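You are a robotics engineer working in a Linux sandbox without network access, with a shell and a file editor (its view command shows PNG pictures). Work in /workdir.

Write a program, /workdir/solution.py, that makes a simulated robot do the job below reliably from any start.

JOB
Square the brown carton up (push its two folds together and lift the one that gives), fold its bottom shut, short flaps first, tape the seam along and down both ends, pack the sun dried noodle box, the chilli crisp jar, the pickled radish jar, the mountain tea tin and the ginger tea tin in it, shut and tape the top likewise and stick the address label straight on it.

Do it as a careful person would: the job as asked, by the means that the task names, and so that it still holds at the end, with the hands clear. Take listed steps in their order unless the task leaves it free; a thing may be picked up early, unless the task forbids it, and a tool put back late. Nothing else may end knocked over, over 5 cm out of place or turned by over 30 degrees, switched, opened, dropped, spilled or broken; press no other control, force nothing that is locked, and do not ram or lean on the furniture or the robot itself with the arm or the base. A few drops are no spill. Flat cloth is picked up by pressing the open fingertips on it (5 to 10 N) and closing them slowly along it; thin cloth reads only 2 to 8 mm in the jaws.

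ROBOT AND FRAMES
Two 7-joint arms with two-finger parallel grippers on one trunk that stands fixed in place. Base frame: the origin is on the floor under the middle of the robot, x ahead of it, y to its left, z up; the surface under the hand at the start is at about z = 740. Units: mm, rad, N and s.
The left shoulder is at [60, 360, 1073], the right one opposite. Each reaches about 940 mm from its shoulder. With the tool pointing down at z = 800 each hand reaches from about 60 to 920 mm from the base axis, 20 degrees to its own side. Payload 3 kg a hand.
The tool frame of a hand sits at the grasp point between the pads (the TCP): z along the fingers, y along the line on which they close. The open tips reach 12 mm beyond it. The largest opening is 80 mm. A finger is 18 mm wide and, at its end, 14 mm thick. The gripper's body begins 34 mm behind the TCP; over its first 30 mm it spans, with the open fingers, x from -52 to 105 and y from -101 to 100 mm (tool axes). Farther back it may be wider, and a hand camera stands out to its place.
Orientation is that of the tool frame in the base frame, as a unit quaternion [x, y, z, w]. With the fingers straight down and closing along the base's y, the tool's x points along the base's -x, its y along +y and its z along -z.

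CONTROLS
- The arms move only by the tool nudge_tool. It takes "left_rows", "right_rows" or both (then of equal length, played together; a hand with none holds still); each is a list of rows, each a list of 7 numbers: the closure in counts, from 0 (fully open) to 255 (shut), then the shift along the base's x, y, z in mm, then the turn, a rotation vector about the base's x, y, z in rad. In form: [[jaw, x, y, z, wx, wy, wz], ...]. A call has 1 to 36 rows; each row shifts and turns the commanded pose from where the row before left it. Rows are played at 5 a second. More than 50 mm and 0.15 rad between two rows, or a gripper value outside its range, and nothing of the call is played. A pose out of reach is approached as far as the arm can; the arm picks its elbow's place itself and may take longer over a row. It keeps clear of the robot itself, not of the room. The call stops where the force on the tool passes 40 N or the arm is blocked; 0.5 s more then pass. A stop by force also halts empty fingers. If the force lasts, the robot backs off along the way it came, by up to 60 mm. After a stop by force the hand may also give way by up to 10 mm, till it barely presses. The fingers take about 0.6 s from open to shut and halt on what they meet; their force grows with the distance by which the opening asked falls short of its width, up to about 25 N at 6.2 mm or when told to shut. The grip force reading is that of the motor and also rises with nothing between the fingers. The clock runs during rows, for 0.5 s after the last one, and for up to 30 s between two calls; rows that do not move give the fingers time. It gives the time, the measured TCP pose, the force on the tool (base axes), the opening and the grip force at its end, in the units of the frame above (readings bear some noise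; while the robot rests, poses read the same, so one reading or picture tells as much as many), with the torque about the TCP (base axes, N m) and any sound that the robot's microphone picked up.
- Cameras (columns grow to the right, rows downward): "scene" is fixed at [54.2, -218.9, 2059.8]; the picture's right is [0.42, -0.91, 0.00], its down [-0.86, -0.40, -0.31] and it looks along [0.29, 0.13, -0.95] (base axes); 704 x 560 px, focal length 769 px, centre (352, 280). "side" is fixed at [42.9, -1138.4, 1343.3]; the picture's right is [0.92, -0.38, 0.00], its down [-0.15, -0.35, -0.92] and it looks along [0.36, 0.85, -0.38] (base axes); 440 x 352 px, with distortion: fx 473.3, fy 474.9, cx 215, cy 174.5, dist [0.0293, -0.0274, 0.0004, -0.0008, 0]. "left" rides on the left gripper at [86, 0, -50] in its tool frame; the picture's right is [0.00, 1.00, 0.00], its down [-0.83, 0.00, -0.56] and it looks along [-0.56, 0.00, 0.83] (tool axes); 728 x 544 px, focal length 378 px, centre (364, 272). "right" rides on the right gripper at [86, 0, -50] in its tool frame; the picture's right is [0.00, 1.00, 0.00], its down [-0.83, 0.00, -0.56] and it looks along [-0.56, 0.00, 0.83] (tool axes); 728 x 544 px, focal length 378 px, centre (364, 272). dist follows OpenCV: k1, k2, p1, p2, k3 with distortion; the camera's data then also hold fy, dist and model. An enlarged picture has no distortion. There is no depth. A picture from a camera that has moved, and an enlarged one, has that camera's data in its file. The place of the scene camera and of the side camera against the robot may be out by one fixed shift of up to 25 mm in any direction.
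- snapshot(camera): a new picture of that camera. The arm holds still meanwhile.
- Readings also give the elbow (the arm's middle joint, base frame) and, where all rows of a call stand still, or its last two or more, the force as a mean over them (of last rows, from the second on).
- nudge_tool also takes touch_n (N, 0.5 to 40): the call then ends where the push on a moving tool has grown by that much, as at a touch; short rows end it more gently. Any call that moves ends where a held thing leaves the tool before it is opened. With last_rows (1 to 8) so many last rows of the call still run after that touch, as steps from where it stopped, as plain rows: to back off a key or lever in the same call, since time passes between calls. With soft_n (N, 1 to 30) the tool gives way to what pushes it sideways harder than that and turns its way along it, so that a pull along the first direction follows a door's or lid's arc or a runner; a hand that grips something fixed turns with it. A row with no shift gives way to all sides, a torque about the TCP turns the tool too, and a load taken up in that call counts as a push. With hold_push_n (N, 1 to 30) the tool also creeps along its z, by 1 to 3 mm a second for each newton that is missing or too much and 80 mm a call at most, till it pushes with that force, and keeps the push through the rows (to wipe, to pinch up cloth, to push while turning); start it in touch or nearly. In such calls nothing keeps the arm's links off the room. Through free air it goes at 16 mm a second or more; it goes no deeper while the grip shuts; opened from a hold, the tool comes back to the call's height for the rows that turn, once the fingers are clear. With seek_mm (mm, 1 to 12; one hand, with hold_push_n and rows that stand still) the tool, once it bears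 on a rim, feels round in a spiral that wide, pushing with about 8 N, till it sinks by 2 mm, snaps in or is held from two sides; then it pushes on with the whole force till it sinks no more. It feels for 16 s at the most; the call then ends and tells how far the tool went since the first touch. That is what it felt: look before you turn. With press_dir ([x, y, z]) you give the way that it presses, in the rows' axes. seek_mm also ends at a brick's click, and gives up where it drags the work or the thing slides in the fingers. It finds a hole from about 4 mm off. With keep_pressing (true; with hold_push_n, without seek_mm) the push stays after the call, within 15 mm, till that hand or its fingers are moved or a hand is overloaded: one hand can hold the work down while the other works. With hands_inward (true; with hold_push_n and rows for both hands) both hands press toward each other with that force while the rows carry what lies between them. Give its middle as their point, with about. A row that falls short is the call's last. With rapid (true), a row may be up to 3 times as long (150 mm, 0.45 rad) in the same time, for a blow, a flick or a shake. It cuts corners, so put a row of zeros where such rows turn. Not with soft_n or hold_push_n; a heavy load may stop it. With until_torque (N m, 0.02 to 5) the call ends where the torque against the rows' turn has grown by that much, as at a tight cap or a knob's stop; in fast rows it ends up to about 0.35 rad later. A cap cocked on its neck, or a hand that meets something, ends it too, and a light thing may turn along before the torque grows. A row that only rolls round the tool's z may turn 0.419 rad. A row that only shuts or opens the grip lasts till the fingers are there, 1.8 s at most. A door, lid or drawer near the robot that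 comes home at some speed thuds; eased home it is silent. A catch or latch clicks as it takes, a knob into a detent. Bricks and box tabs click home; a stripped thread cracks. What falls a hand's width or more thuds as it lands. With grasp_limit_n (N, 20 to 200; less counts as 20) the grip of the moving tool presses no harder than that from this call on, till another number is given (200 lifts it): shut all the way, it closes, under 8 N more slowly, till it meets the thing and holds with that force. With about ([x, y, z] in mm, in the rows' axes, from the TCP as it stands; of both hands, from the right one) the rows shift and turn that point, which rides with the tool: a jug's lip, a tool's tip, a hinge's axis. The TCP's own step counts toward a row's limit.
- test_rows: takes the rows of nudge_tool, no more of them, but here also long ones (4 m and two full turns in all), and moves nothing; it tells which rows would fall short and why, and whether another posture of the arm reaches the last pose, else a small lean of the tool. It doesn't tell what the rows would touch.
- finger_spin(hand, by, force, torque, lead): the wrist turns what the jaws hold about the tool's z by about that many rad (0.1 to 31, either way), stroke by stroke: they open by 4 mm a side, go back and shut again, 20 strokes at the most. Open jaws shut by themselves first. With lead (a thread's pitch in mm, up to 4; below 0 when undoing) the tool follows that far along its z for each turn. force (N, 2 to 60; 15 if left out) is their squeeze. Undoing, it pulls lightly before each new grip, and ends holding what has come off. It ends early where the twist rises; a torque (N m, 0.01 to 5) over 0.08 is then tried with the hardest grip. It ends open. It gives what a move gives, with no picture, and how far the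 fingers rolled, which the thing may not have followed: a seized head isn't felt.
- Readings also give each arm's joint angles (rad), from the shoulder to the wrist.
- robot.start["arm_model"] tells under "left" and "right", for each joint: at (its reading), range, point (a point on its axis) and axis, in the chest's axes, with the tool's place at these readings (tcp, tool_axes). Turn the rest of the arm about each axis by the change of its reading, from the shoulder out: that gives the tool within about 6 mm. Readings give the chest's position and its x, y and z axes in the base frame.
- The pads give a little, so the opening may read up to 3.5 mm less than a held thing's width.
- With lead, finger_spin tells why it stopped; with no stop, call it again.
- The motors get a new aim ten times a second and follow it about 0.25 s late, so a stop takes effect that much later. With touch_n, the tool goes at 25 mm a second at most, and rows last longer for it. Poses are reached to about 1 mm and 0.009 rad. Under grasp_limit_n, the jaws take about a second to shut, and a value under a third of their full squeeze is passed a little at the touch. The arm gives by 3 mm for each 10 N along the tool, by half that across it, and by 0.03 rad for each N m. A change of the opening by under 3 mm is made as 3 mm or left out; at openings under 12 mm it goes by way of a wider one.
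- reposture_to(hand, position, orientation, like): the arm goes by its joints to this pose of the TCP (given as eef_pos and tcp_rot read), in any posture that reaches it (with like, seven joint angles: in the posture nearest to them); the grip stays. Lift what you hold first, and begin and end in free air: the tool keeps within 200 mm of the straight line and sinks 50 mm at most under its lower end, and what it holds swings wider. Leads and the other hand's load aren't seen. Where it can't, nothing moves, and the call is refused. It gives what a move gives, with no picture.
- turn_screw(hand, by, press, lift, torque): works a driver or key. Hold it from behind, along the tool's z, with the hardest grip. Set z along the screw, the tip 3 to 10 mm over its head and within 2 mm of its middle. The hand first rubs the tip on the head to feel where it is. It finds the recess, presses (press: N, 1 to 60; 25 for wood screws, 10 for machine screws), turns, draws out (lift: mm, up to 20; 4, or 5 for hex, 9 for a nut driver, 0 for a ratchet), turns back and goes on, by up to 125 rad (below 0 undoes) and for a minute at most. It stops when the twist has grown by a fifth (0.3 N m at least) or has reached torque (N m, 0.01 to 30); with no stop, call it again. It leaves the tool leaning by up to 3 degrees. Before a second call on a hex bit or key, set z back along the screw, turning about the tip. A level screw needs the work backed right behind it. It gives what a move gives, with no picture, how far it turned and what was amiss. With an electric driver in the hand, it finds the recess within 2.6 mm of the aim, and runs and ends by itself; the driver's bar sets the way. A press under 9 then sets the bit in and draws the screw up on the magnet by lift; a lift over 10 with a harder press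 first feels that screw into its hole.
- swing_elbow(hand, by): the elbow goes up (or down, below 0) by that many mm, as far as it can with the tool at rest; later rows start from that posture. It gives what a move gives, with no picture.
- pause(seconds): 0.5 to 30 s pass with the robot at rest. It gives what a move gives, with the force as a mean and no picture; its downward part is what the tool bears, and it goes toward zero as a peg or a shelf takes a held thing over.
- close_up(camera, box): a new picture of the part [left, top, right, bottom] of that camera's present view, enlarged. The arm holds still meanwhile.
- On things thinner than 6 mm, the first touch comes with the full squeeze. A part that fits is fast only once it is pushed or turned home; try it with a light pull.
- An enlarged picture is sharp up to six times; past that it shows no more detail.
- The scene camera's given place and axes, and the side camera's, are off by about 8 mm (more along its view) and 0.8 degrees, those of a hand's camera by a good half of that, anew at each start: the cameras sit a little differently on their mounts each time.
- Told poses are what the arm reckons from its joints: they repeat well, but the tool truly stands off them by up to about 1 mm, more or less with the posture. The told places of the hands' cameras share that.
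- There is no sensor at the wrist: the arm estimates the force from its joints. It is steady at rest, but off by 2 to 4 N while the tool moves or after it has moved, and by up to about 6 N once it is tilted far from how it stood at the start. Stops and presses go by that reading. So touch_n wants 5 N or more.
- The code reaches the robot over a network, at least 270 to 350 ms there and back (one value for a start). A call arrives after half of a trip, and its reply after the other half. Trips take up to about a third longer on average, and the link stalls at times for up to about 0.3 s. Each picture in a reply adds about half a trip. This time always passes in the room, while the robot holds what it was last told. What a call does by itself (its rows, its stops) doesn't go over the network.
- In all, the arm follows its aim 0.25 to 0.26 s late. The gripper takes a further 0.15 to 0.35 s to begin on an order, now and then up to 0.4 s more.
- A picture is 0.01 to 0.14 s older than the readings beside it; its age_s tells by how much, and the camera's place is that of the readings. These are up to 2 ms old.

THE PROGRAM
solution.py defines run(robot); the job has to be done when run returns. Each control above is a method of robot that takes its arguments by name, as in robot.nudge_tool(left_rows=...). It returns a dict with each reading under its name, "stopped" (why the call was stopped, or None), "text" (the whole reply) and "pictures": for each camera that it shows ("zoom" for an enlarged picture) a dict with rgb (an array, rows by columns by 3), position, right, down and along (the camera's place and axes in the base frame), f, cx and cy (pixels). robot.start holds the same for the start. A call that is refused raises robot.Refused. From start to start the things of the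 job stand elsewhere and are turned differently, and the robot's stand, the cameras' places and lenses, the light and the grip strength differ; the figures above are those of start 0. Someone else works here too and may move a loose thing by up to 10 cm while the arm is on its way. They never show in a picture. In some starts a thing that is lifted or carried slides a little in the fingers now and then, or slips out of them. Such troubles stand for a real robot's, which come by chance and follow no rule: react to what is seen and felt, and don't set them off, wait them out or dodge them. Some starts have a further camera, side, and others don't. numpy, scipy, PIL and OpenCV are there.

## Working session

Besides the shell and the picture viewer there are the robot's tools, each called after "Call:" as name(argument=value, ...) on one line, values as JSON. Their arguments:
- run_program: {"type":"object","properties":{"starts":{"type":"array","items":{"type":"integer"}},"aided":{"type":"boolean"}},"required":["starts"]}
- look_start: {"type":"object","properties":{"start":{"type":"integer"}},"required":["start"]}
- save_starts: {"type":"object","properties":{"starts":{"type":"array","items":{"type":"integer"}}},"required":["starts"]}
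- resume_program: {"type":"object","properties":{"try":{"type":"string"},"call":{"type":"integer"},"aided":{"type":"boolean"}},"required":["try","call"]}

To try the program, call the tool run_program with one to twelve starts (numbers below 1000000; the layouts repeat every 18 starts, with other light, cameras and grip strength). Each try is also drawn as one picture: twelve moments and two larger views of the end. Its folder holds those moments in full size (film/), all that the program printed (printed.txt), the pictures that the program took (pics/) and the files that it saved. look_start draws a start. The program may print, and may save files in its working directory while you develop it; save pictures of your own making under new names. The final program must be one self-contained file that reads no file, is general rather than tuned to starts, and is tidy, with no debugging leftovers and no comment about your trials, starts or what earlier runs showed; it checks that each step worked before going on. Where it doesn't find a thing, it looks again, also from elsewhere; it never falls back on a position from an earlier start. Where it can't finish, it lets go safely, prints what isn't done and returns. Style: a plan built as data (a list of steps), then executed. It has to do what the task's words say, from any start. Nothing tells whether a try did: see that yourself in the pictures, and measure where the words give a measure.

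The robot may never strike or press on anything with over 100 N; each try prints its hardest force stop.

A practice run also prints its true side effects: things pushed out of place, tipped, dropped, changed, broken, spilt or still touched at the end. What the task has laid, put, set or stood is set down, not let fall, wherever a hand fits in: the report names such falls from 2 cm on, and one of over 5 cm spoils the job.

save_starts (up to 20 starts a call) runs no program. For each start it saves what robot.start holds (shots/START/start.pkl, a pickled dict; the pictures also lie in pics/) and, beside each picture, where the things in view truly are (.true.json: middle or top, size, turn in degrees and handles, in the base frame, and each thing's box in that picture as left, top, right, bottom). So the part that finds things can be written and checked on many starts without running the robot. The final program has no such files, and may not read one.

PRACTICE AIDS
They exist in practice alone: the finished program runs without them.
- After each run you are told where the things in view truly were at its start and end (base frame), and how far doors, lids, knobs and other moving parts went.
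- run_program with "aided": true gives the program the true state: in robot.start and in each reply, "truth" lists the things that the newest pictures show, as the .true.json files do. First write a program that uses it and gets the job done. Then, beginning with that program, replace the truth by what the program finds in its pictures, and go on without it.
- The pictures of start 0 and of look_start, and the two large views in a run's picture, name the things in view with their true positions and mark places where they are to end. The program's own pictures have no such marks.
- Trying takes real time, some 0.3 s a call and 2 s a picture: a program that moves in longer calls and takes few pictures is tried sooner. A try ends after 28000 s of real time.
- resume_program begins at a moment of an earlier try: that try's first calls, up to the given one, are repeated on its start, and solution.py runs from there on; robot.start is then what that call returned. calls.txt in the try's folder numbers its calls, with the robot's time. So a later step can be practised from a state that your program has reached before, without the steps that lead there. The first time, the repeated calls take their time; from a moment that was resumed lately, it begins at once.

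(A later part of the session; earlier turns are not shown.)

```bash
cd /workdir; cat src/g_job.py; cat src/z_dev.py
```

```text
# ---------------------------------------------------------------- what is known about the work

BODIES = {name: [(shift(z=KINDS[name].size[2]), KINDS[name].size['jar' in name:])] for name in GOODS}
BODIES.update({
    'gun': [(shift(z=29), (50, 29)), (shift(-125, -27.3, 29), (65, 13, 17)), (shift(75, -45, 29), (40, 28, 29))],
    'label': [(shift(33, 0, 37.5), (60, 60, 37.5)), (shift(z=74), (50, 31, 1))],
    'leaflet': [(shift(48, 0, 133) @ turn(Y, 20), (5, 210, 141))],
    'flat': [(shift(z=7), (118, 169, 7))]})
STRAIGHT = (0, 0, 0, 0)             # angles of the left, right, far and near flaps


def bodies(name, pose):
    return [(pose @ offset, half) for offset, half in BODIES[name]]


def carton_boxes(carton, flaps):
    if carton[2, 2] < 0.5:
        return [(carton, (74, 104, 119))]
    height = carton[2, 3] - TABLE
    return [(carton @ shift(z=-height) @ offset, half) for offset, half in standing_boxes(height, *flaps)]


def filling(boxes):
    return np.vstack([cloud(box) for box in boxes])


def lying_at(pose):
    return stand(*pose[:2, 3], yaw_of(pose), TABLE + 74) @ turn(Y, -90)


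def distance(a, b):
    """How far apart two poses are, with 100 mm for each radian."""
    move, spin = difference(a, b)
    return np.linalg.norm(move) + 100 * np.linalg.norm(spin)


def look_pose(target, bearing, elevation, range_):
    """The tool pose from which the hand's camera looks at the target."""
    c, s = cos_sin(elevation)
    camera = shift(*target) @ turn(Z, bearing) @ shift(-range_ * c, 0, range_ * s)
    return camera @ turn(Y, elevation - 56) @ DOWN @ shift(-86, 0, 50)


class Task(NamedTuple):
    """Something to be done on the carton."""
    variants: object                # gives the lists of moves that would do it, for a pose of the carton
    flaps: tuple = STRAIGHT         # the most room that the flaps take meanwhile
    touching: tuple = WORK
    loads: dict = {}


class Job:
    def __init__(self, robot):
        self.rig, self.eyes = Rig(robot), Eyes()
        self.at = {}                                # the poses of the things on the table
        self.table = self.half_width = None
        self.bench = None                           # where the flat is to be squared up
        self.carton, self.flaps = None, STRAIGHT

    def note(self, name, pose):
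        self.at[name], self.rig.things[name] = pose, bodies(name, pose)

    def forget(self, name):
        del self.at[name], self.rig.things[name]

    def note_carton(self, pose, flaps):
        self.carton, self.flaps, self.rig.things['carton'] = pose, tuple(flaps), carton_boxes(pose, flaps)

    @property
    def goods(self):
        return [name for name in GOODS if name in self.at]

    def on_table(self, points):
        return apply(np.linalg.inv(self.table), points)

    def inset(self, points):
        """How far the outermost of the points lies inside the table's near and side edges."""
        x, y, _ = self.on_table(points).T
        return min(x.min(), self.half_width - np.abs(y).max())

    # ------------------------------------------------------------ looking

    def snap(self, hand):
        return View(hand, self.rig.robot.snapshot(camera=hand)['pictures'][hand])

    def look(self, hand, poses):
        """A view from the first of the poses that is easy to reach, as a list; empty if none can be reached."""
        try:
            self.rig.perform([[go(hand, (pose, 80))] for pose in poses], ())
        except OutOfReach:
            return []
        return [self.snap(hand)]

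    def look_round(self, target, bearing=50, range_=430):
        """A view of the target from each hand."""
        views = [view for hand in HANDS for view in self.look(hand, [
            look_pose(target, -SIDE[hand] * (bearing + aside), elevation, range_)
            for elevation in (56, 68) for aside in (0, -15, 15, -30, 30)])]
        self.track(views)
        return views

    def seek(self, views, name, frame, size):
        """Seeks a thing before the leaflet and apart from the things that are known."""
        def allowed(points):
            before = apply(np.linalg.inv(self.at['leaflet']), points)
            free = (before[..., 0] < -15) | (np.abs(before[..., 1]) > 225)
            for other in set(self.at) & {'gun', *GOODS} - {name}:
                apart = 200 if other == 'gun' and name in GOODS else 42
                free &= np.linalg.norm(points[..., :2] - self.at[other][:2, 3], axis=-1) > apart
            return free
        return find(self.eyes, views, name, frame, size, allowed)

    def track(self, views, names=GOODS + ('gun', 'label')):
        """Notes where these things are now. Gives the names of those that the views show."""
        seen = []
        for name in [name for name in names if name in self.at]:
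            sight = self.seek(views, name, self.at[name], 2 * [140 + 1.3 * np.abs(KINDS[name].parts[0][:, :2]).max()])
            if sight.support > (0.3 if distance(sight.pose, self.at[name]) < 10 else 0.55):
                self.note(name, sight.pose)
                seen.append(name)
        return seen

    def see_flat(self):
        for bearing in (50, 20, 80):
            if self.track(self.look_round(self.at['flat'][:3, 3], bearing), ['flat']):
                return self.at['flat']
        raise Trouble('the flat carton is not to be seen')

    def see_carton(self, shape, expected, further, doubt):
        views = []
        for bearing, range_ in ((50, 430), (25, 480), (75, 480)):
            views += self.look_round(vec(*expected[:2, 3], TABLE + 90), bearing, range_)
            guess = np.r_[expected[:2, 3], yaw_of(expected), further]
            sight = find_carton(self.eyes, views, shape, guess, np.r_[30, 30, 15, doubt])
            if sight.support > 0.5:
                return sight.values
        raise Trouble('the carton is not to be seen as it should be')

    def see_lying(self, expected, length):
        """Notes where the carton lies and gives its skew."""
        *place, skew = self.see_carton(lying_parts(length), expected, [0], [30])
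        self.note_carton(lying_at(stand(*place)), STRAIGHT)
        return skew

    def see_standing(self, expected, flaps):
        values = self.see_carton(standing_parts(expected[2, 3] - TABLE), expected, flaps, [20] * 4)
        self.note_carton(stand(*values[:3], expected[2, 3]), values[3:])

    def approach(self, name, plan, options, touching=WORK):
        """Hovers over a thing till a look confirms its place. Gives the best option and the rest of its moves."""
        for _ in range(4):
            planned = self.at[name]
            index, moves = self.rig.prepare([plan(planned, *option) for option in options], touching + (name,))
            self.rig.play(moves[:2])
            if name not in self.track([self.snap(*moves[0].ways)]):
                self.look_round(planned[:3, 3], range_=330)
            elif distance(planned, self.at[name]) < 10:
                return options[index], plan(self.at[name], *options[index])[2:]
        raise Trouble('the %s is not to be seen' % name)

    # ------------------------------------------------------------ choosing places for the carton

    def ease(self, tasks, carton, floor, enough):
        """The score of the hardest of the tasks with the carton at that pose."""
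        things, loads = dict(self.rig.things), self.rig.loads
        score = enough
        for task in tasks:
            self.rig.things['carton'], self.rig.loads = carton_boxes(carton, task.flaps), task.loads
            score = min(score, (gap(self.rig.boxes(task.touching), filling(self.rig.things['carton'])) - 2) / 40)
            if score > floor:
                score = min(score, self.rig.choose(task.variants(carton), task.touching, floor, score)[0])
            if score <= floor:
                break
        self.rig.things, self.rig.loads = things, loads
        return score

    def station(self, tasks, near):
        """A pose on the table, not far from the given one, at which the tasks are easy."""
        poses = [stand(x, y, yaw, near[2, 3]) for x in range(380, 800, 20) for y in range(-360, 60, 25) for yaw in range(-45, 50, 15)]
        poses = [pose for pose in poses if self.inset(apply(pose, [(-72, 0, 0), (0, 104, 0), (0, -104, 0)])) > 8]
        best = 0, None
        for count, pose in enumerate(sorted(poses, key=lambda pose: distance(pose, near))):
            enough = 0.26 - 0.0004 * count
            if best[1] is not None and best[0] >= enough:
                break
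            score = self.ease(tasks, pose, best[0], 0.26)
            best = (score, pose) if score > best[0] else best
        if best[1] is None:
            raise OutOfReach('there is no place for the carton where the arms can work on it')
        return best[1]

    def stage(self, task, near):
        """Brings the standing carton to where the task is easy, unless it is there."""
        for limit in (0.14, 0.05, 0):
            if self.ease([task], self.carton, limit, 0.15) > limit:
                return
            carried = Task(lambda goal: [carry(self.carton, goal)], self.flaps)
            goal = self.station([task, carried], stand(*near, self.carton[2, 3]))
            self.rig.perform(carried.variants(goal))
            self.see_standing(goal, self.flaps)


# ================================================================ development only
import pickle, time, sys
np.set_printoptions(precision=1, suppress=True, linewidth=200)
class Spy:
    """counts the calls and prints one line for each"""
    def __init__(s, robot, n=0, loud=True):
        s.r = robot; s.n = n; s.Refused = robot.Refused; s.start = dict(robot.start); s.loud = loud; s.T = {}; s.at = 0
        if 'left_eef_pos' not in s.start: s.start.update(s.pause(seconds=0.5))
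        if 'arm_model' not in s.start: s.start.update(ARM0)
    def __getattr__(s, name):
        def call(**kw):
            try: r = getattr(s.r, name)(**kw)
            except s.Refused as e:
                print('REFUSED', name, str(e)[:200]); raise
            s.n += 1
            if 'truth' in r and r.get('pictures'): s.T = {**(s.T if name == 'snapshot' and s.n - s.at < 9 else {}), **{t['name']: t for t in r['truth']}}; s.at = s.n
            hands = [h for h in HANDS if h + '_rows' in kw or kw.get('hand') == h]
            extra = [l for l in r['text'].split('\n') if l and not l.startswith(('t:', 'left_', 'right_', 'chest', 'stops so far', 'hardest press', 'left joints', 'right joints', 'left joint', 'right joint'))] if hands else []
            extra = [e for e in extra if 'allow a turn' not in e and 'as much as was asked' not in e]
            if hands and (s.loud or extra):
                print('%3d' % s.n, ' | '.join('%s %s F%s w%.0f' % (h[0], np.round(r[h + '_eef_pos']).astype(int), np.round(r[h + '_force']).astype(int), r[h + '_grip_width']) for h in hands),
                      *([np.array(r[hands[0] + '_joint angles'])] if name == 'reposture_to' else []), *[e[:150] for e in extra])
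            return r
        return call
def snap(rig, names=('wall', 'bottom'), cam='side', box=None, around=None, size=200):
    spy = rig.robot
    if around is not None:
        c = CAMS[cam]; d = vec(*around) - c['position']; z = d @ c['along']
        u, v, r = c['cx'] + c['f'] * (d @ c['right']) / z, c['cy'] + c['f'] * (d @ c['down']) / z, c['f'] * size / z
        H, W = c['shape']; box = [int(max(0, u - r)), int(max(0, v - r * .8)), int(min(W, u + r)), int(min(H, v + r * .8))]
    spy.close_up(camera=cam, box=box) if box else spy.snapshot(camera=cam)
    out = []
    for n, t in sorted(spy.T.items()):
        if any(k in n for k in names) and 'leaflet' not in n:
            n = n.replace('brown carton ', '').replace(' flap', '').replace('bottom', 'b').replace(' top', ' t')
            out.append('%s %.0f' % (n, t['now']) if 'now' in t else '%s %s y%s t%s' % (n, t.get('centre', t.get('top')), t.get('yaw'), t.get('tilt')))
    print('%3d SNAP' % spy.n, '; '.join(out))
    return spy.T
_choose = Rig.choose
_prepare = Rig.prepare
def choose(self, variants, touching=WORK, floor=-np.inf, enough=0.35):
    self.last = r = _choose(self, variants, touching, floor, enough); return r
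def prepare(self, variants, touching=WORK):
    try: return _prepare(self, variants, touching)
    finally:
        if touching and self.last[0] < 0.15: print('    score %.2f #%s' % self.last[:2])
Rig.choose, Rig.prepare = choose, prepare
_travel = Rig.travel
def travel(self, hand, pose, goal):
    sc = self.route(hand, goal, self.outline(OTHER[hand]))[0]
    if sc < 0.2: print('    route %s %.2f' % (hand, sc))
    _travel(self, hand, pose, goal)
Rig.travel = travel
TRUE = {'noodle box': 'sun dried noodle box', 'chilli jar': 'chilli crisp jar', 'radish jar': 'pickled radish jar', 'mountain tin': 'mountain tea tin', 'ginger tin': 'ginger tea tin', 'label': 'address label'}
def true_pose(T, name):
    if name == 'gun' and 'red tape gun' in T and T['red tape gun'].get('handles'): t = T['red tape gun']; return stand(*t['handles'][0][:2], t['yaw']) @ shift(130.2, 27.3)
    if name == 'flat' and 'brown carton' in T: t = T['brown carton']; return stand(*t['centre'][:2], t['yaw'] + 90) @ shift(0, -70)
    if TRUE.get(name) in T: t = T[TRUE[name]]; return stand(*t['centre'][:2], t['yaw'] + 90 * (name == 'label'))
_track = Job.track
def track(self, views, *names):
    old = dict(self.at); seen = _track(self, views, *names); out = []
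    for name in [n for n in self.at if (n == 'flat') == bool(names)]:
        P = true_pose(self.rig.robot.T, name)
        if name in seen and distance(old[name], self.at[name]) > 8: out.append('%s moved %.0f' % (name, distance(old[name], self.at[name])))
        if P is not None:
            d = np.linalg.inv(P) @ self.at[name]; a = wrap(yaw_of(d), KINDS[name].period) * (KINDS[name].period > 10)
            if np.hypot(*d[:2, 3]) > 3.5 or abs(a) > 4: out.append('%s%s off %.0f %.0f %.0f' % (name, '' if name in seen else ' (unseen)', *d[:2, 3], a))
    if out: print('%3d track:' % self.rig.robot.n, '; '.join(out))
    return seen
Job.track = track
_find_carton = find_carton
def find_carton(eyes, views, shape, guess, doubt):
    s = _find_carton(eyes, views, shape, guess, doubt); spy = JOB[0].rig.robot; T = spy.T; true = ''
    if 'brown carton' in T and 'brown carton back wall' in T:
        f, k = vec(*T['brown carton']['centre']), vec(*T['brown carton back wall']['centre'])
        true = 'true %s %.1f %s' % ((f + k) / 2, wrap(T['brown carton']['yaw'] - 90, 180), {n[13:-5]: round(t['now']) for n, t in sorted(T.items()) if 'now' in t and 'brown' in n})
    print('%3d carton' % spy.n, guess[:3], '->', s.values, 's%.2f' % s.support, true)
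    if KEEP: pickle.dump((eyes.mount, [v.raw for v in views], guess, s, T), open('see%03d.pkl' % spy.n, 'wb'))
    return s
_view = View.__init__
def view(self, hand, picture):
    _view(self, hand, picture); self.raw = hand, {**picture, 'rgb': cv2.imencode('.png', picture['rgb'])[1]}
View.__init__ = view
JOB, KEEP = [], True
def state(job):
    return pickle.dumps(({k: v for k, v in vars(job).items() if k not in ('rig', 'eyes')}, job.eyes.mount, job.rig.things, job.rig.jaws, job.rig.loads, job.rig.robot.n))
def begin(robot):
    if not STATE: job = Job(Spy(robot, 0, False))
    else:
        own, mount, things, jaws, loads, n = pickle.loads(STATE); job = Job(Spy(robot, n, False))
        vars(job).update(own); job.eyes.mount, job.rig.things, job.rig.jaws, job.rig.loads = mount, things, jaws, loads
    JOB.append(job); return job
def steps(job, first=None, last=99):
    for k, (text, step, *args) in list(enumerate(PLAN))[FIRST if first is None else first:last + 1]:
        open('state%02d.pkl' % k, 'wb').write(state(job)); t0 = time.process_time()
        print('== %d %s (call %d)' % (k, text, job.rig.robot.n))
        try: step(job, *args)
        except Trouble as e:
            print('TROUBLE', e); snap(job.rig, ('zzz',), cam='scene'); return False
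    open('state%02d.pkl' % (k + 1), 'wb').write(state(job)); print('== end (call %d)' % job.rig.robot.n)
    return True
```

```bash
cd /workdir; cat src/h_steps.py; cat dev/dry.py dev/mk.py
```

```text
# ---------------------------------------------------------------- steps: looking over the table and making room

def survey(job):
    """Finds everything, and how the cameras sit on their mounts."""
    rig, eyes = job.rig, job.eyes
    rig.things['unseen'] = [(shift(1300, 0, 700), (680, 3000, 305))]
    views = [view for hand in HANDS for view in job.look(hand, [shift(340, 200 * SIDE[hand], 1170) @ DOWN])]
    flat = find(eyes, views, 'flat')
    for hand in HANDS[::-1]:
        for bearing in (0, 90, -90, 180):
            views += job.look(hand, [look_pose(flat.pose[:3, 3], flat.values[2] + bearing + aside, elevation, 430)
                                     for elevation in (62, 72) for aside in (0, 25, -25)])
    flat = eyes.fit(views, BROWN, lambda: KINDS['flat'].parts, flat.values, (20, 20, 10), (14, 8, 5, 3, 2.5), True)
    table = find_table(eyes, views, flat.pose)
    job.table, job.half_width = table.pose, table.values[3]
    sights = {'flat': flat, 'leaflet': find_leaflet(eyes, views, job.table)}
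    for name in ('flat', 'leaflet', 'gun', 'label') + GOODS:
        sight = sights.get(name) or job.seek(views, name, job.table @ shift(200), (300, job.half_width + 60))
        if sight.support < 0.2:
            raise Trouble('the %s is not to be seen' % name)
        job.note(name, sight.pose)
    jars = sorted((job.at[name] for name in GOODS[1:3]), key=lambda jar: -eyes.chart(views, RED, 50, jar, (30, 30), 3)[1][..., 0].mean())
    for name, jar in zip(GOODS[1:3], jars):
        job.note(name, jar)
    del rig.things['unseen']


WORK_STRIP = 168                    # the carton needs the table up to this far left of its middle
NOODLES = GOODS[0]


def grip_width(name):
    return 2 * KINDS[name].size[1]


def grip(name, yaw=0, offset=0):
    """The tool's pose in the frame of one of the goods. It is held by its top, since the hand does not fit into the carton."""
    return shift(z=42 if name == NOODLES else 58) @ turn(Z, yaw) @ shift(offset) @ DOWN


def yaws(name):
    return sorted(range(-180, 180, max(30, KINDS[name].period)), key=abs)


def grips(name):
    return [(yaw, offset) for offset in ((0, 11, -11) if 'tin' in name else (0,)) for yaw in yaws(name)]


def grip_room(name, poses, boxes):
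    """For each pose of one of the goods, the room between the boxes and the hand in its best grip."""
    hand = np.vstack([fingers(grip_width(name) + 13), HAND_BODY[:9:4]])
    centres = apply(np.reshape(poses, (-1, 1, 4, 4)) @ [grip(name, *way) for way in grips(name) if way[0] >= 0], hand[:, :3])
    return np.min([box_distance(box, centres, hand[:, 3]).min(-1) for box in boxes], axis=0).max(1)


def drawn_out(job):
    """Where the noodle box has to be for the hand to fit between it and the leaflet; None if it is there."""
    leaflet, box = job.at['leaflet'], job.at[NOODLES]
    missing = apply(np.linalg.inv(leaflet), box[:3, 3])[0] + 84
    return shift(*-leaflet[:3, 0] * missing) @ box if missing > 5 else None


def choose_bench(job):
    """Picks the place for squaring up: the flat's own, or a better one near it."""
    flat, noodles = job.at['flat'], drawn_out(job)
    fixed = job.rig.boxes(WORK + GOODS) + ([] if noodles is None else bodies(NOODLES, noodles))
    places = [job.table @ stand(x, y, yaw, 0) for x in range(80, 200, 15) for y in range(-20, 90, 15) for yaw in (0, -10)]
    best = -0.1, None
    for place in sorted([flat] + places, key=lambda place: distance(place, flat)):
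        cost = 0 if place is flat else 0.03 + 0.001 * distance(place, flat)
        floor = max(0, best[0] + cost)
        if floor < 0.2 and gap(fixed, filling(bodies('flat', place))) > 5:
            score = min(0.2, job.rig.rate(square_up(place), WORK + GOODS, floor)[0])
            best = (score - cost, place) if score > floor else best
    if best[1] is None:
        raise OutOfReach('there is no place to square the carton up')
    job.bench = best[1]


def arrangement(job):
    """A few moves, as (name, goal), that put the goods out of the way and leave room for the hand at each."""
    path = [box for share in np.linspace(0, 1, 4) for box in bodies('flat', blend(job.at['flat'], job.bench, share))]
    needed = np.vstack([sweep(square_up(job.bench)), sweep(take_gun(job.at['gun'], 0)), filling(path)])
    needed, fixed = needed[needed[:, 2] - needed[:, 3] < TABLE + 80], job.rig.boxes(WORK + GOODS)
    strip = job.table @ shift(250), (250, WORK_STRIP, 120)

    def aside(name, pose):
        return gap([strip], filling(bodies(name, pose))) > 0 and gap(bodies(name, pose), needed) > 7

    def handy(name, pose):
        own = filling(bodies(name, pose))
        return (job.inset(own[:, :3]) > 8 and gap(fixed, own) > 12 and grip_room(name, pose, fixed + [strip])[0] > 4 and any(
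            all(315 < np.linalg.norm((p[:3, 3] - arm.shoulder)[:2]) < 760 for p in (pose, job.at[name])) for arm in job.rig.arms.values()))

    def spots(name, turns, sides):
        poses = [job.table @ stand(x, side * y, yaw, 0) for side in sides for x in range(33, 300, 10)
                 for y in range(196, 350, 10) for yaw in turns]
        return np.array([pose for pose in poses if aside(name, pose) and handy(name, pose)]).reshape(-1, 4, 4)

    def others(at, names):
        return [box for name in names for box in bodies(name, at[name])]

    def attempt(goal):
        at, moves, tightest = dict(job.at), [], 12
        for name in map(str, rng.permutation(small)):
            blocks = NOODLES not in stay and min(grip_room(NOODLES, goal, bodies(name, at[name]))[0],
                                                 gap(bodies(NOODLES, goal), filling(bodies(name, at[name])))) < 8
            if name not in stay or blocks or rng.random() < 0.1:
                near = others(at, set(job.goods) - {name})
                room = np.min([box_distance(box, small_spots[:, :3, 3] + 20 * Z, 25) for box in near + bodies(NOODLES, goal)], axis=0)
                k = np.argmax(np.minimum(room, rng.uniform(8, 30)) + rng.uniform(0, 3, len(room)))
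                tightest = min(tightest, room[k], *grip_room(name, [at[name], small_spots[k]], near + fixed))
                at[name] = small_spots[k]
                moves.append((name, at[name]))
        at[NOODLES] = goal
        moves += [(NOODLES, goal)] * (NOODLES not in stay)
        for k, name in enumerate(job.goods):
            tightest = min(tightest, *grip_room(name, at[name], others(at, job.goods[k + 1:]) + fixed + [strip]))
        return tightest, moves

    rng, small = np.random.default_rng(0), [name for name in job.goods if name != NOODLES]
    stay = [name for name in job.goods if aside(name, job.at[name])]
    small_spots = spots('ginger tin', [0], [1])
    long_spots = [job.at[NOODLES]] if NOODLES in stay else spots(NOODLES, (0, 90), (1, -1))
    attempts = [attempt(long_spots[k % len(long_spots)]) for k in range(800)] if len(small_spots) and len(long_spots) else []
    attempts = [(tightest - sum(2 + 0.002 * distance(job.at[name], goal) for name, goal in moves), moves)
                for tightest, moves in attempts if tightest > 3]
    if not attempts:
        raise OutOfReach('there is no room to put the goods aside')
    return max(attempts, key=lambda attempt: attempt[0])[1]


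def good_moves(job, name, goals, height):
    """A plan for `approach`, and its options, that takes one of the goods to one of these poses at that height."""
    def plan(pose, hand, way, goal):
        under = min(0, box_distance((job.at['label'], (50, 31, 999)), pose[:3, 3], 36))
        return transfer(hand, pose @ grip(name, *way), grip_width(name), 1.5 * under * job.at['label'][:2, 0],
                        height + grip(name)[2, 3], goal @ grip(name, 0, way[1]))

    def fits(way):
        return gap(job.rig.things.get('carton', []), sweep(pick('left', job.at[name] @ grip(name, *way), 60))) > 4

    options = [(hand, way, goal) for way in filter(fits, grips(name)) for goal in goals for hand in HANDS]
    return plan, sorted(options, key=lambda o: distance(job.at[name] @ grip(name, *o[1]), o[2] @ grip(name)) + 30 * abs(o[1][1]))


def move_good(job, name, goals, height):
    option, moves = job.approach(name, *good_moves(job, name, goals, height))
    job.rig.play(moves)
    return option[2]


def clear_goods(job):
    for name, goal in arrangement(job):
        if name != NOODLES or drawn_out(job) is None:
            job.note(name, move_good(job, name, [goal @ turn(Z, yaw) for yaw in yaws(name)], TABLE + 83))


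def slide_flat(job):
    for _ in range(4):
        flat = job.see_flat()
        if distance(flat, job.bench) < 7:
            return
        pressed = [shift(z=24) @ turn(Z, yaw) @ DOWN for yaw in (0, 90, -90)]
        job.rig.perform([drag(hand, flat @ tool, job.bench @ tool, 70) for tool in pressed for hand in HANDS[::-1]], WORK + (NOODLES,))
        job.note('flat', job.bench)
    raise Trouble('the flat does not slide')


def draw_out_noodles(job):
    def plan(box, hand, yaw):
        tool = shift(z=52) @ turn(Z, yaw) @ DOWN
        return drag(hand, box @ tool, goal @ tool, 60)

    for _ in range(3):
        goal = drawn_out(job)
        if goal is None:
            return
        job.rig.play(job.approach(NOODLES, plan, [(hand, yaw) for hand in HANDS for yaw in (90, -90)])[1])
        job.track([job.snap(min(HANDS, key=lambda hand: distance(job.rig.aim[hand], goal)))])
    raise Trouble('the noodle box does not slide')


# ---------------------------------------------------------------- steps on the carton

def square(job):
    flat = job.see_flat()
    job.rig.perform([square_up(flat)])
    job.forget('flat')
    job.note_carton(lying_at(flat), STRAIGHT)
    if abs(job.see_lying(flat, 118)) > 12:
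        raise Trouble('the walls are not square')


SPREAD, LID_DOWN = (75, 75, 68, 68), (-85, -85, -75, -75)
SHORT_FLAPS = [Task(lambda carton, side=side: [fold_short_flap(carton, hand, side) for hand in HANDS[::side]]) for side in (-1, 1)]
LONG_FLAPS = Task(lambda carton: [fold_long_flaps(carton, hand, pitch) for pitch in (0, 15) for hand in HANDS])
TAPE = Task(lambda carton: [from_above(hold_lid(carton) + lay_tape(carton, 122, 22))], LID_DOWN, WORK + ('gun',), {'right': GUN_BODY})
EASY_FOLDING, EASY_TAPING, EASY_TIPPING = (430, -160, -15), (400, -180, -25), (460, -150, 0)


def bending(first, last, long, wait=0):
    hands = [('right', 13), ('left', 0), ('left', 13)] if long else [(None, 0)]
    widest = max(first, last)
    return Task(lambda carton: [bend_flaps(carton, first, last, far, splay, wait) for far, splay in hands],
                (*SPREAD[:2], widest, widest) if long else (widest, widest, 0, 0))


def do(job, task):
    job.rig.perform(task.variants(job.carton), task.touching)


def stand_carton(job, height, tasks):
    standing = Task(lambda goal: [stand_up(job.carton, goal, hand, camera) for hand in HANDS for camera in (1, -1)])
    goal = job.station(tasks + [standing], stand(*EASY_FOLDING, height))
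    job.rig.perform(standing.variants(goal))
    job.note_carton(goal, STRAIGHT)
    job.see_standing(goal, STRAIGHT)


def stand_bottom_up(job):
    stand_carton(job, BOTTOM_UP, [LONG_FLAPS] + SHORT_FLAPS)


def fold_short_bottom_flaps(job):
    for task in SHORT_FLAPS:
        do(job, task)
    job.see_standing(job.carton, (-55, -55, 0, 0))


def fold_long(job):
    do(job, LONG_FLAPS)
    job.see_standing(job.carton, LID_DOWN)


def tape(job):
    rig, leans = job.rig, [(0,), (8,), (-8,), (16,), (24,), (32,)]
    job.stage(TAPE, EASY_TAPING)
    (lean,), moves = job.approach('gun', take_gun, leans)
    rig.play(moves)
    rig.loads = TAPE.loads
    do(job, TAPE)
    rig.loads = {}
    rig.perform([put_gun(job.at['gun'], lean)], TAPE.touching)
    job.see_standing(job.carton, (-90,) * 4)


def tip(job):
    def variants(carton):
        places = [carton @ shift(back) for back in (0, 30, 60)]
        return [tip_over(carton, lying_at(place)) for place in places if job.inset(apply(place, [(-108, 90, 0), (-108, -90, 0)])) > 0
                and gap(job.rig.boxes(WORK), cloud((place @ shift(-20), (150, 104, 110)))) > 8]

    job.stage(Task(variants, job.flaps), EASY_TIPPING)
    index, moves = job.rig.prepare(variants(job.carton))
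    job.rig.play(moves)
    place = job.carton @ shift(30 * index)
    job.note_carton(lying_at(place), STRAIGHT)
    job.see_lying(place, LID)


SLOTS = dict(zip(GOODS, [(0, 0), (32, -55), (-32, -55), (32, 55), (-32, 55)]))


def slots(carton, name):
    """The poses in which one of the goods may stand in the carton, such that the jaws close along the seam."""
    return [carton @ stand(*SLOTS[name], yaw, -42 + 20 * (name == NOODLES) * 0.6) for yaw in (0, 180)]


def stand_upright(job):
    def packing(name):
        def variants(carton):
            plan, options = good_moves(job, name, slots(carton, name), TABLE + 135)
            return [plan(job.at[name], *option) for option in options]
        return Task(variants, SPREAD, WORK + GOODS)

    stand_carton(job, UPRIGHT, [bending(0, 140, False), bending(0, 130, True), LONG_FLAPS._replace(touching=WORK + GOODS)]
                 + [packing(name) for name in job.goods])


def spread_flaps(job):
    do(job, bending(0, 140, False))
    do(job, bending(0, 130, True))
    job.see_standing(job.carton, SPREAD)


def pack(job, name):
    move_good(job, name, slots(job.carton, name), TABLE + 135)
    job.forget(name)


def fold_short_top_flaps(job):
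    job.see_standing(job.carton, job.flaps)
    do(job, bending(max(job.flaps[:2]), -103, False, 20))
    do(job, bending(max(job.flaps[2:]), 0, True, 20))
    job.see_standing(job.carton, (-55, -55, 0, 0))


PLAN = [
    ('look over the table', survey),
    ('choose a place for squaring up', choose_bench),
    ('put the goods aside', clear_goods),
    ('slide the flat into place', slide_flat),
    ('draw the noodle box away from the leaflet', draw_out_noodles),
    ('put the noodle box aside', clear_goods),
    ('square the carton up', square),
    ('stand it bottom up', stand_bottom_up),
    ('fold the short bottom flaps', fold_short_bottom_flaps),
    ('fold the long bottom flaps', fold_long),
    ('tape the bottom', tape),
    ('tip the carton over', tip),
    ('stand it upright', stand_upright),
    ('spread the top flaps', spread_flaps),
    *[('pack the ' + name, pack, name) for name in GOODS],
    ('fold the short top flaps', fold_short_top_flaps),
    ('fold the long top flaps', fold_long),
    ('tape the top', tape),
]
"""dry run of the plan with perfect execution"""
exec(open('/workdir/dev/layouts.py').read())
from multiprocessing import Pool
NAMES={'chilli':'chilli jar','radish':'radish jar','mountain':'mountain tin','ginger':'ginger tin','noodle':'noodle box','gun':'gun','label':'label','leaflet':'leaflet','flat':'flat'}
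def world(n):
    job=Job(Fake(n)); P=true_poses(n); P['gun']=P['gun']@shift(5.2)
    job.table,job.half_width=pickle.load(open(f'/tmp/table{n}.pkl','rb'))
    if abs(wrap(yaw_of(P['label'])-yaw_of(job.table)))>90: P['label']=P['label']@turn(Z,180)
    for k,v in P.items(): job.note(NAMES[k],v)
    return job
LOG=[]
def _prepare(self, variants, touching=WORK, f=Rig.prepare):
    sc,i,_=self.choose(variants,touching,-9); LOG.append('%.2f'%sc)
    if sc<0.04 and i is not None:
        global rig; rig=self; why(variants[i],touching); sys.stdout.flush()
    return f(self,variants,touching)
Rig.prepare=_prepare; Rig.play=lambda s,m:None
Job.snap=lambda s,h:None; Job.track=lambda s,v:list(s.at); Job.see_flat=lambda s:s.at['flat']
Job.see_carton=lambda s,shape,e,further,d:(LOG.append('@%d,%d,%d'%(*e[:2,3],round(yaw_of(e)))) if not LOG or s.carton is None or distance(e,s.carton)>1 or 1 else 0,np.r_[e[:2,3],yaw_of(e),further])[1]
def _draw(job):
    g=drawn_out(job)
    if g is not None:
        LOG.append('%.2f'%job.rig.choose([drag(h,job.at[NOODLES]@t,g@t,60) for h in HANDS for t in [shift(z=52)@turn(Z,y)@DOWN for y in (90,-90)]],WORK+(NOODLES,))[0]); job.note(NOODLES,g)
def picture(n,job):
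    im=base(n,False)
    for k,p in job.at.items():
        if 'jar' in k: cv2.circle(im,tuple(px(p[:3,3]).tolist()),10,(0,160,200),1)
        if 'tin' in k: rect(im,p,23.5,23.5,(0,140,0))
        if 'noodle' in k: rect(im,p,58,22,(255,0,0))
        if 'flat' in k: rect(im,p,118,169,(30,90,160))
    return im
def dry(n,last=99):
    job=world(n); out=[]; im=None
    for k,(text,step,*args) in enumerate(PLAN[1:last],1):
        LOG.clear(); t0=time.time()
        try: (_draw if step is draw_out_noodles else step)(job,*args)
        except Trouble as e: out.append('%s FAIL %s %s'%(step.__name__,LOG,e)); break
        if step is choose_bench: LOG.append(str((np.linalg.inv(job.table)@job.bench)[:2,3].round().tolist()))
        if k==5: im=picture(n,job)
        out.append('%s %s%s'%(step.__name__[:7],' '.join(LOG),' (%.0fs)'%(time.time()-t0) if time.time()-t0>8 else ''))
    return '%d: '%n+'|'.join(out), picture(n,job) if im is None else im
if __name__=='__main__':
    last=int(sys.argv[1]); ns=[int(a) for a in sys.argv[2:]] or range(18)
    with Pool(2) as p: R=p.starmap(dry,[(n,last) for n in ns],1)
    print('\n'.join(r[0] for r in R)); sheet([r[1] for r in R],'/workdir/pics/lay.png')
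"""mk.py RUN STEP LAST [TAIL]: builds solution.py from src/ with the development tail; RUN = - for a fresh start"""
import sys, glob, pickle, numpy as np
run, first, last = sys.argv[1], int(sys.argv[2]), int(sys.argv[3])
folder = None if run == '-' else glob.glob(f'/workdir/runs/{run}*')[0]
st = pickle.load(open(f'/workdir/shots/{int(folder.split("start")[1]) % 18 if folder else 0}/start.pkl', 'rb'))
cams = {c: {**{k: np.array(p[k]).tolist() for k in ('position', 'right', 'down', 'along', 'f', 'cx', 'cy')}, 'shape': p['rgb'].shape[:2]} for c, p in st['pictures'].items() if c in ('side', 'scene')}
state = open(f'{folder}/state{first:02d}.pkl', 'rb').read() if folder else b''
s = ''.join(open(f).read() for f in sorted(glob.glob('/workdir/src/*.py')))
s += 'CAMS = %r\nARM0 = %r\nSTATE = %r\nFIRST = %d\n' % (cams, {'arm_model': st['arm_model']}, state, first)
s += open(sys.argv[4]).read() if len(sys.argv) > 4 else 'def run(robot):\n    steps(begin(robot), last=%d)\n' % last
open('/workdir/solution.py', 'w').write(s)
if state: print(folder.split('/')[-1], 'call', pickle.loads(state)[-1])
```

```bash
cd /workdir; cat src/d_eye.py; cat dev/off.py
```

```text
# ---------------------------------------------------------------- seeing

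def block(low, high):
    """The corners of a box."""
    return np.array([(x, y, z) for x in (low[0], high[0]) for y in (low[1], high[1]) for z in (low[2], high[2])], float)


def drum(radius, low, high):
    return np.array([(*np.multiply(radius, cos_sin(a)), z) for a in range(0, 360, 15) for z in (low, high)])


def ramp(values, zero, one):
    return np.clip((values - zero) / (one - zero), 0, 1)


def tint(red, yellow, spread):
    """How near a pixel's tone (redness, yellowness, brightness; the table's is 0) comes to this colour."""
    return lambda tone: ramp(np.hypot(tone[..., 0] - red, tone[..., 1] - yellow), spread * 1.5, spread * 0.5)


def either(*colours):
    return lambda tone: np.max([colour(tone) for colour in colours], axis=0)


class View:
    """A picture of a hand's camera, taken with the jaws open."""

    def __init__(self, hand, picture):
        self.hand, self.focal, self.centre = hand, picture['f'], vec(picture['cx'] - 0.5, picture['cy'] - 0.5)
        self.pose = shift(*picture['position'])
        self.pose[:3, :3] = np.column_stack([picture['right'], picture['down'], picture['along']])
        red, green, blue = np.log(cv2.GaussianBlur(np.float32(picture['rgb']), (0, 0), 0.7) + 4).transpose(2, 0, 1)
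        tone = np.dstack([red - green, green - blue, green])
        rows, columns = np.indices(green.shape)
        self.open = np.float32((rows < self.centre[1] + 0.27 * self.focal) | (abs(columns - self.centre[0]) < 0.32 * self.focal))
        grey = tone[(np.abs(tone[..., :2]).max(-1) < 0.14) & (green > 4.4) & (self.open > 0)]
        grey = grey[grey[:, :2].sum(1) < np.percentile(grey[:, :2].sum(1), 70)] if len(grey) > 99 else vec(0, 0, 5)[None]
        self.tone = tone - np.float32(np.median(grey, axis=0))

    def project(self, points, mount):
        """`mount` is how the camera sits off its told place: a shift and a rotation vector in degrees."""
        seen = apply(np.linalg.inv(self.pose), points) - mount[:3]
        seen = seen - np.cross(np.radians(mount[3:]), seen)
        return self.centre + self.focal * seen[..., :2] / np.maximum(seen[..., 2:], 20)


def sample(image, pixels):
    return cv2.remap(image, np.float32(np.clip(pixels, -9, 9999)), None, cv2.INTER_LINEAR)


def outline_points(parts):
    """Points on the outline of convex parts in a picture: weights on their corners, and outward normals."""
    corners, cover = np.vstack(parts), np.zeros((1400, 1600), np.uint8)
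    weights, normals, first = [], [], 0
    for part in parts:
        hull = cv2.convexHull(np.float32(part), returnPoints=False).ravel() + first
        cv2.fillConvexPoly(cover, np.int32(np.round((corners[hull] + 400) * 8)), 1, shift=3)
        for a, b in zip(hull, np.roll(hull, -1)):
            edge = corners[b] - corners[a]
            count = int(np.clip(np.linalg.norm(edge) / 4 + 0.5, 0, 200))
            for share in (np.arange(count) + 0.5) / max(count, 1):
                weights.append(np.bincount([a, b], [1 - share, share], len(corners)))
                normals.append(unit([edge[1], -edge[0]]))
        first += len(part)
    weights, normals = np.reshape(weights, (-1, len(corners))), np.reshape(normals, (-1, 2))
    column, row = np.clip(np.int32(weights @ corners + 2.5 * normals + 400.5), 0, [1599, 1399]).T
    return weights[cover[row, column] == 0], normals[cover[row, column] == 0]


class Sight(NamedTuple):
    values: np.ndarray              # x, y, yaw and what else the shape takes
    support: float                  # the share of the outline at which the pictures show an edge

    @property
    def pose(self):
        return stand(*self.values[:3])


class Eyes:
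    """Finds things in the pictures of the hands' cameras."""

    def __init__(self):
        self.mount = {hand: np.zeros(6) for hand in HANDS}

    def chart(self, views, colour, height, frame, size, cell):
        """A grid about the frame on a level plane; for each point its share of the colour and whether it is seen."""
        xs, ys = [np.arange(-half, half + 1, cell) for half in size]
        points = apply(frame, np.stack(np.broadcast_arrays(xs[:, None], ys[None], height), -1))
        total = count = 0
        for view in views:
            pixels = view.project(points, self.mount[view.hand])
            seen = sample(view.open, pixels)
            total, count = total + seen * sample(np.float32(colour(view.tone)), pixels), count + seen
        return points, np.dstack([total / np.maximum(count, 0.5), np.minimum(count, 1)])

    def spot(self, views, colour, height, patches, rims, frame, size, yaws, cell=3, allowed=None):
        """Where level patches show most of the colour and their rims least: (x, y, yaw, contrast)."""
        def stencil(polygons, yaw):
            mask = np.zeros((2 * reach + 1,) * 2, np.float32)
            for polygon in polygons:
                hull = cv2.convexHull(np.float32(apply(turn(Z, yaw), polygon)[:, 1::-1] / cell + reach))
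                cv2.fillConvexPoly(mask, np.int32(hull * 8), 1, shift=3)
            return mask

        def mean(mask):
            sums = cv2.filter2D(chart, -1, mask / mask.sum(), borderType=cv2.BORDER_CONSTANT)
            return sums[..., 0] / (sums[..., 1] + 0.04)

        points, chart = self.chart(views, colour, height, frame, size, cell)
        reach, best = int(np.linalg.norm(np.vstack(rims)[:, :2], axis=1).max() / cell) + 1, []
        barred = 0 if allowed is None else 2 * ~allowed(points)
        for yaw in yaws:
            inside = stencil(patches, yaw)
            match = mean(inside) - mean(stencil(rims, yaw) * (1 - inside)) - barred
            k = np.unravel_index(match.argmax(), match.shape)
            best.append((*points[k][:2], yaw_of(frame) + yaw, match[k]))
        return vec(*max(best, key=lambda found: found[3]))

    def fit(self, views, colour, shape, guess, doubt, reaches=(10, 6, 4, 2.5, 2.5), calibrate=False):
        """Moves the outline of shape(*further values), stood at x, y and yaw, onto the edges of the colour."""
        def corners(state, view):
            parts = apply(stand(*state[:3]), np.vstack(shape(*state[3:n])))
            return view.project(parts, state[n:].reshape(2, 6)[HANDS.index(view.hand)])

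        n, maps = len(guess), [np.float32(colour(view.tone)) for view in views]
        state = prior = np.concatenate([guess, *self.mount.values()])
        doubt = np.r_[doubt, [4, 4, 4, 0.45, 0.45, 0.45] * 2][:n + 12 * calibrate]
        cuts = np.cumsum([len(part) for part in shape(*guess[3:])])[:-1]
        for reach in reaches:
            slopes, offsets, strengths, whole = [], [], [], 0
            for view, image in zip(views, maps):
                here = corners(state, view)
                weights, normals = outline_points(np.split(here, cuts))
                steps = np.arange(-reach - 2.5, reach + 2.6, 0.5)
                across = (weights @ here)[:, None] + steps[:, None] * normals[:, None]
                seen = sample(view.open, across).min(1) > 0.9 if len(across) else []
                if np.any(seen):
                    whole = max(whole, len(seen))
                    drop = cv2.filter2D(sample(image, across[seen]), -1, vec(1, 1, 1, 1, 1, 0, -1, -1, -1, -1, -1)[None] / 5)
                    best = np.argmax(drop[:, 5:-5] * (1 - 0.3 * np.abs(steps[5:-5]) / reach), axis=1) + 5
                    moved = [corners(state + 0.1 * step, view) - here for step in np.eye(len(state))[:len(doubt)]]
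                    slopes.append(np.einsum('pc,kcd,pd->pk', weights[seen], moved, normals[seen], optimize=True) / 0.1)
                    offsets.append(steps[best])
                    strengths.append(drop[np.arange(len(best)), best])
            if not slopes:
                return Sight(state[:n], 0)
            slopes, offsets, strengths = np.vstack(slopes), np.concatenate(offsets), np.concatenate(strengths)
            change, drift = np.zeros(len(doubt)), (state - prior)[:len(doubt)]
            for scale in (reach, reach / 2, reach / 3, reach / 3):
                weighted = slopes.T * ramp(strengths, 0.2, 0.5) / (1 + ((offsets - slopes @ change) / scale) ** 2) / 4
                change = np.linalg.solve(weighted @ slopes + np.diag(doubt ** -2.0), weighted @ offsets - drift / doubt ** 2)
            state = state + np.r_[change, np.zeros(len(state) - len(doubt))]
        self.mount = dict(zip(HANDS, state[n:].reshape(2, 6)))
        shown = (strengths > 0.3) & (np.abs(offsets - slopes @ change) < 1.6)
        return Sight(state[:n], shown.sum() / max(len(shown), 0.8 * whole))


# ---------------------------------------------------------------- the things, as the cameras see them

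def band(channel, zero, one):
    """A colour that grows with a mix of redness, yellowness and brightness."""
    return lambda tone: ramp(tone @ np.float32(channel), zero, one)


def all_of(*colours):
    return lambda tone: np.prod([colour(tone) for colour in colours], axis=0)


def solid(colour):
    """The colour with the gaps in its print filled."""
    return lambda tone: cv2.morphologyEx(np.float32(colour(tone)), cv2.MORPH_CLOSE, np.ones((21, 21)))


REDNESS, YELLOWNESS, BRIGHTNESS = np.eye(3)
BROWN = tint(0.23, 0.32, 0.17)
RED = all_of(band(REDNESS, 0.35, 0.65), band((-0.15, 1, 0), 0.2, 0.08))
GREEN = band(REDNESS, -0.1, -0.3)
ORANGE = all_of(band(REDNESS, 0.42, 0.55), band(YELLOWNESS, 0.3, 0.45))
GOLD = all_of(band(REDNESS, 0.4, 0.3), band(REDNESS, -0.15, -0.05), either(
    band(YELLOWNESS, 0.4, 0.55), all_of(band(BRIGHTNESS, 0.3, 0.45), band(YELLOWNESS, 0.08, 0.18))))
BLUE = all_of(band((1, 1, 0), -0.25, -0.5), band(YELLOWNESS, -0.08, -0.2))
WHITE = all_of(band(BRIGHTNESS, 0, 0.3), tint(0, 0, 0.12))
GREY = all_of(band(BRIGHTNESS, -0.9, -0.6), tint(0, 0, 0.17))
WARM = band((1, 1, 0), 0.02, 0.09)


class Kind(NamedTuple):
    colour: object
    parts: list                     # convex bodies that show the colour, in the thing's frame on the table
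    period: float                   # the turn after which it looks the same
    size: np.ndarray = None         # half sizes
    mark: object = None             # a colour that tells it from other things, if its own does not


TIN = [block((-21.7, -21.7, 0), (21.7, 21.7, 68))], 90, vec(23.5, 23.5, 34)
JAR = Kind(GOLD, [drum(23, 55, 64)], 10, vec(25, 25, 32))
KINDS = {
    'noodle box': Kind(either(BLUE, tint(0.06, 0.17, 0.09)), [block((-57, -21, 2), (57, 21, 40))], 180, vec(58, 22, 20),
                       solid(BLUE)),
    'chilli jar': JAR, 'radish jar': JAR, 'mountain tin': Kind(GREEN, *TIN), 'ginger tin': Kind(ORANGE, *TIN),
    'gun': Kind(RED, [drum(36.2, 54, 55), block((-187.6, -36.3, 15), (-60.4, -18.3, 44))], 360),
    'label': Kind(WHITE, [block((-50, -31, 75), (50, 31, 75.5))], 180),
    'flat': Kind(BROWN, [np.array([(x, y, z) for x in (-118, 118) for y, z in
                                   ((168.4, 3), (168.4, 4), (30, 10), (-167.2, 13.5), (-167.2, 3))])], 180)}
GOODS = tuple(KINDS)[:5]
ROOM = stand(600, -100, 0), (480, 560)              # where the work may lie: frame and half sizes


def find(eyes, views, name, frame=ROOM[0], size=ROOM[1], allowed=None):
    """Seeks a thing in a part of the table. Of the yaws that look the same it gets the one nearest to the frame's."""
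    kind = KINDS[name]
    tops = [part[part[:, 2] > part[:, 2].max() - 11] for part in kind.parts]
    rims = [top + 9 * np.sign(top - top.mean(0)) for top in tops]
    yaws = np.arange(-kind.period / 2, kind.period / 2, 10 if kind.period <= 90 else 5) if kind.period > 10 else [0]
    guess = eyes.spot(views, kind.mark or kind.colour, np.mean([top[:, 2].mean() for top in tops]), tops, rims,
                      frame, size, yaws, 4 if name in ('flat', 'gun') else 3, allowed)
    best, doubt = Sight(guess[:3], 0), (20, 20, 10 if len(yaws) > 1 else 0.01)
    for offset in (0, 0, 0), (15, 0, 0), (-15, 0, 0), (0, 15, 0), (0, -15, 0), (0, 0, 15), (0, 0, -15):
        if guess[3] > 0.2 and best.support < 0.5 and abs(offset[2]) < kind.period:
            sight = eyes.fit(views, kind.colour, lambda: kind.parts, guess[:3] + offset, doubt, (12, 8, 5, 3, 2.5, 2.5))
            best = sight if sight.support > best.support else best
    return best


def find_table(eyes, views, flat):
    """Its frame, in the middle of the near edge with x across that edge, and half its width."""
    def slab(half, near=0, far=140):
        return block((near, -half, -3), (far, half, 0))

    guess = eyes.spot(views, either(GREY, BROWN), 0, [slab(365)], [slab(405, -40)], flat, (600, 640), range(-45, 46, 3), 8,
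                      lambda points: np.linalg.norm(points - flat[:3, 3], axis=-1) < 330)
    return eyes.fit(views, GREY, lambda half: [slab(half, 0, 3000)], np.r_[guess[:3], 365], (30, 30, 10, 20), (20, 12, 6, 3))


def find_leaflet(eyes, views, table):
    """The middle of its foot, with x away from the robot."""
    guess = eyes.spot(views, all_of(WARM, GREY), 0, [block((0, -210, 0), (25, 210, 0))], [block((-20, -240, 0), (25, 240, 0))],
                      table @ shift(420), (130, 400), (-2, 0, 2), 3,
                      lambda points: (np.abs(apply(np.linalg.inv(table), points) - (420, -30, 0)) < 90).all(-1))
    plate = np.array([(x, y, z) for x, z in ((3, 0), (14, 30)) for y in (-210, 210)], float)
    return eyes.fit(views, WARM, lambda: [plate], guess[:3], (10, 20, 1), (6, 4, 2.5))


HINGES = [(turn(Z, 90) @ shift(102, 0, 44), 68), (turn(Z, -90) @ shift(102, 0, 44), 68),
          (shift(72, 0, 48), 98), (turn(Z, 180) @ shift(72, 0, 48), 98)]


def standing_boxes(height, *flaps):
    """A carton whose frame is that high over the table, with its left, right, far and near flaps leaning outward."""
    return [(shift(z=height / 2 + 23), (74, 104, height / 2 + 23))] + [
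        (shift(z=height) @ hinge @ turn(Y, angle) @ shift(z=35.5), (2, half, 35.5)) for (hinge, half), angle in zip(HINGES, flaps)]


def standing_parts(height):
    return lambda *flaps: [apply(pose, block(-vec(*half), half)) for pose, half in standing_boxes(height, *flaps)]


def lying_parts(length):
    """A carton on its side, reaching that far behind its middle. Its upper wall lies `skew` to the left of the lower."""
    def shape(skew):
        top = 8 + math.sqrt(max(140 ** 2 - skew ** 2, 1))
        return [np.array([(x, y + skew * (z / top - 0.5), z) for x in (-118, length) for y in (-104, 104) for z in (0, top)])]
    return shape


def find_carton(eyes, views, shape, guess, doubt):
    """Seeks the carton where it is expected, then all round that place."""
    best = eyes.fit(views, BROWN, shape, guess, doubt, (16, 10, 6, 4, 2.5, 2.5))
    if best.support < 0.6:
        body = shape(*guess[3:])[0]
        rough = eyes.spot(views, BROWN, body[:, 2].mean(), [body], [body + 50 * np.sign(body)], stand(*guess[:3]),
                          (330, 330), [0], 6)
        for yaw in (0, 20, -20, 40, -40):
            start = np.r_[rough[:2], guess[2] + yaw, guess[3:]]
            sight = eyes.fit(views, BROWN, shape, start, doubt, (40, 30, 20, 14, 10, 6, 4, 2.5, 2.5))
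            best = sight if sight.support > best.support else best
    return best
"""offline use of the program's parts"""
import glob, pickle, sys
exec(''.join(open(f).read() for f in sorted(glob.glob('/workdir/src/*.py'))))
class Fake:
    Refused = RuntimeError
    def __init__(s, n): s.start = pickle.load(open(f'/workdir/shots/{n}/start.pkl', 'rb'))
rig = Rig(Fake(11))
def hand_gap(Tl, Tr, load=None, wl=80):
    f = np.array(beads((0,wl/2+7,4),(0,wl/2+13,-26),10,3) + beads((0,-wl/2-7,4),(0,-wl/2-13,-26),10,3))
    a = np.vstack([HAND_BODY, f]); b = HAND_BODY if load is None else np.vstack([HAND_BODY, load])
    return (np.linalg.norm(apply(Tl, a[:, :3])[:, None] - apply(Tr, b[:, :3])[None], axis=-1) - a[:, 3, None] - b[:, 3]).min()
Rig.choose, Rig.prepare, Job.track, find_carton = _choose, _prepare, _track, _find_carton
def why(moves, touching=WORK):
    ways = filled(strokes(moves), 70, 0.3); best = {}
    for hand, stroke in ways.items():
        arm = rig.arms[hand]; paths, sc = rig.postures(hand, stroke); best[hand] = paths; q = paths[0]
        err = np.linalg.norm(arm.forward(q)[0] - np.array(stroke)[:, :3, 3], axis=1)
        free = np.minimum(q - arm.limits[:, 0], arm.limits[:, 1] - q); k = np.unravel_index(free.argmin(), free.shape)
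        c, r = rig.outline(hand, q)
        rooms = {n: (round(min(box_distance(b, c, r)[:, :LINK_BEADS].min() for b in B)), round(gap(B, sweep([m._replace(ways={hand: m.ways[hand]}) for m in moves if hand in m.ways], rig.loads)))) for n, B in rig.things.items()}
        print(hand, np.round(sc, 2).tolist(), 'err %.0f at %d/%d' % (err.max(), err.argmax(), len(q)), stroke[err.argmax()][:3, 3], 'limit j%d %.2f at %d' % (k[1] + 1, free.min(), k[0]), 'j4min %.2f j6 %.2f' % (q[:, 3].min(), np.abs(q[:, 5]).min()), {n: v for n, v in rooms.items() if v[0] < 60 or (v[1] < 40 and n not in touching)})
    if len(best) == 2:
        room = arm_room(rig.outline('left', best['left'][0]), rig.outline('right', best['right'][0])); print('arms', np.round(room, 2).tolist())
def scene11():
    rig.things['leaflet'] = (stand(774,-150,0, 873) @ shift(-48) @ turn(Y, 20), vec(5, 210, 141)); rig.things['feeder'] = (stand(660, 147, 4, 777), vec(60, 60, 38))
import json
def truth(s):
    T={}
    for f in glob.glob(f'/workdir/shots/{s}/pics/*.true.json'):
        for t in json.load(open(f))['things']: T[t['name']]=t
    return T
def data(n):
    """collected views of layout n"""
    D = pickle.load(open(glob.glob(f'/workdir/runs/08[56]_start{18 + n}/data.pkl')[0], 'rb'))
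    for v in D['log']: v['pic']['rgb'] = cv2.imdecode(np.frombuffer(v.pop('png'), np.uint8), 1)
    return D
_truth0 = truth
def truth(n):
    return {**_truth0(n), **{k: v for k, v in pickle.load(open(glob.glob(f'/workdir/runs/08[56]_start{18 + n}/data.pkl')[0], 'rb'))['truth'].items() if 'size' in v}}
def views(D, *tags):
    return [View(v['cam'], v['pic']) for v in D['log'] if v['tag'] in tags]
def true_poses(n):
    T=truth(n); P={k.split()[0]: stand(*T[k]['centre'][:2],T[k]['yaw']) for k in T if 'jar' in k or ' tin' in k or 'noodle' in k or 'address' in k}
    t=T['brown carton']; P['flat']=stand(*t['centre'][:2],t['yaw']+90)@shift(0,-70)
    t=T['red tape gun']; P['gun']=stand(*t['handles'][0][:2], t['yaw']) @ shift(125, 27.3)
    t=T['carton leaflet']; P['leaflet']=stand(*t['centre'][:2],t['yaw']+90)@shift(-96.5)
    P['noodle']=P.pop('sun'); P['radish']=P.pop('pickled'); P['label']=P.pop('address')@turn(Z,90)
    return P
def draw(eyes, view, rgb, parts, colour=(0,255,0)):
    P=[view.project(p, eyes.mount[view.hand]) for p in parts]; w,nn=outline_points(P)
    for u,v in w@np.vstack(P): cv2.circle(rgb,(int(round(u)),int(round(v))),0,colour,-1)
```

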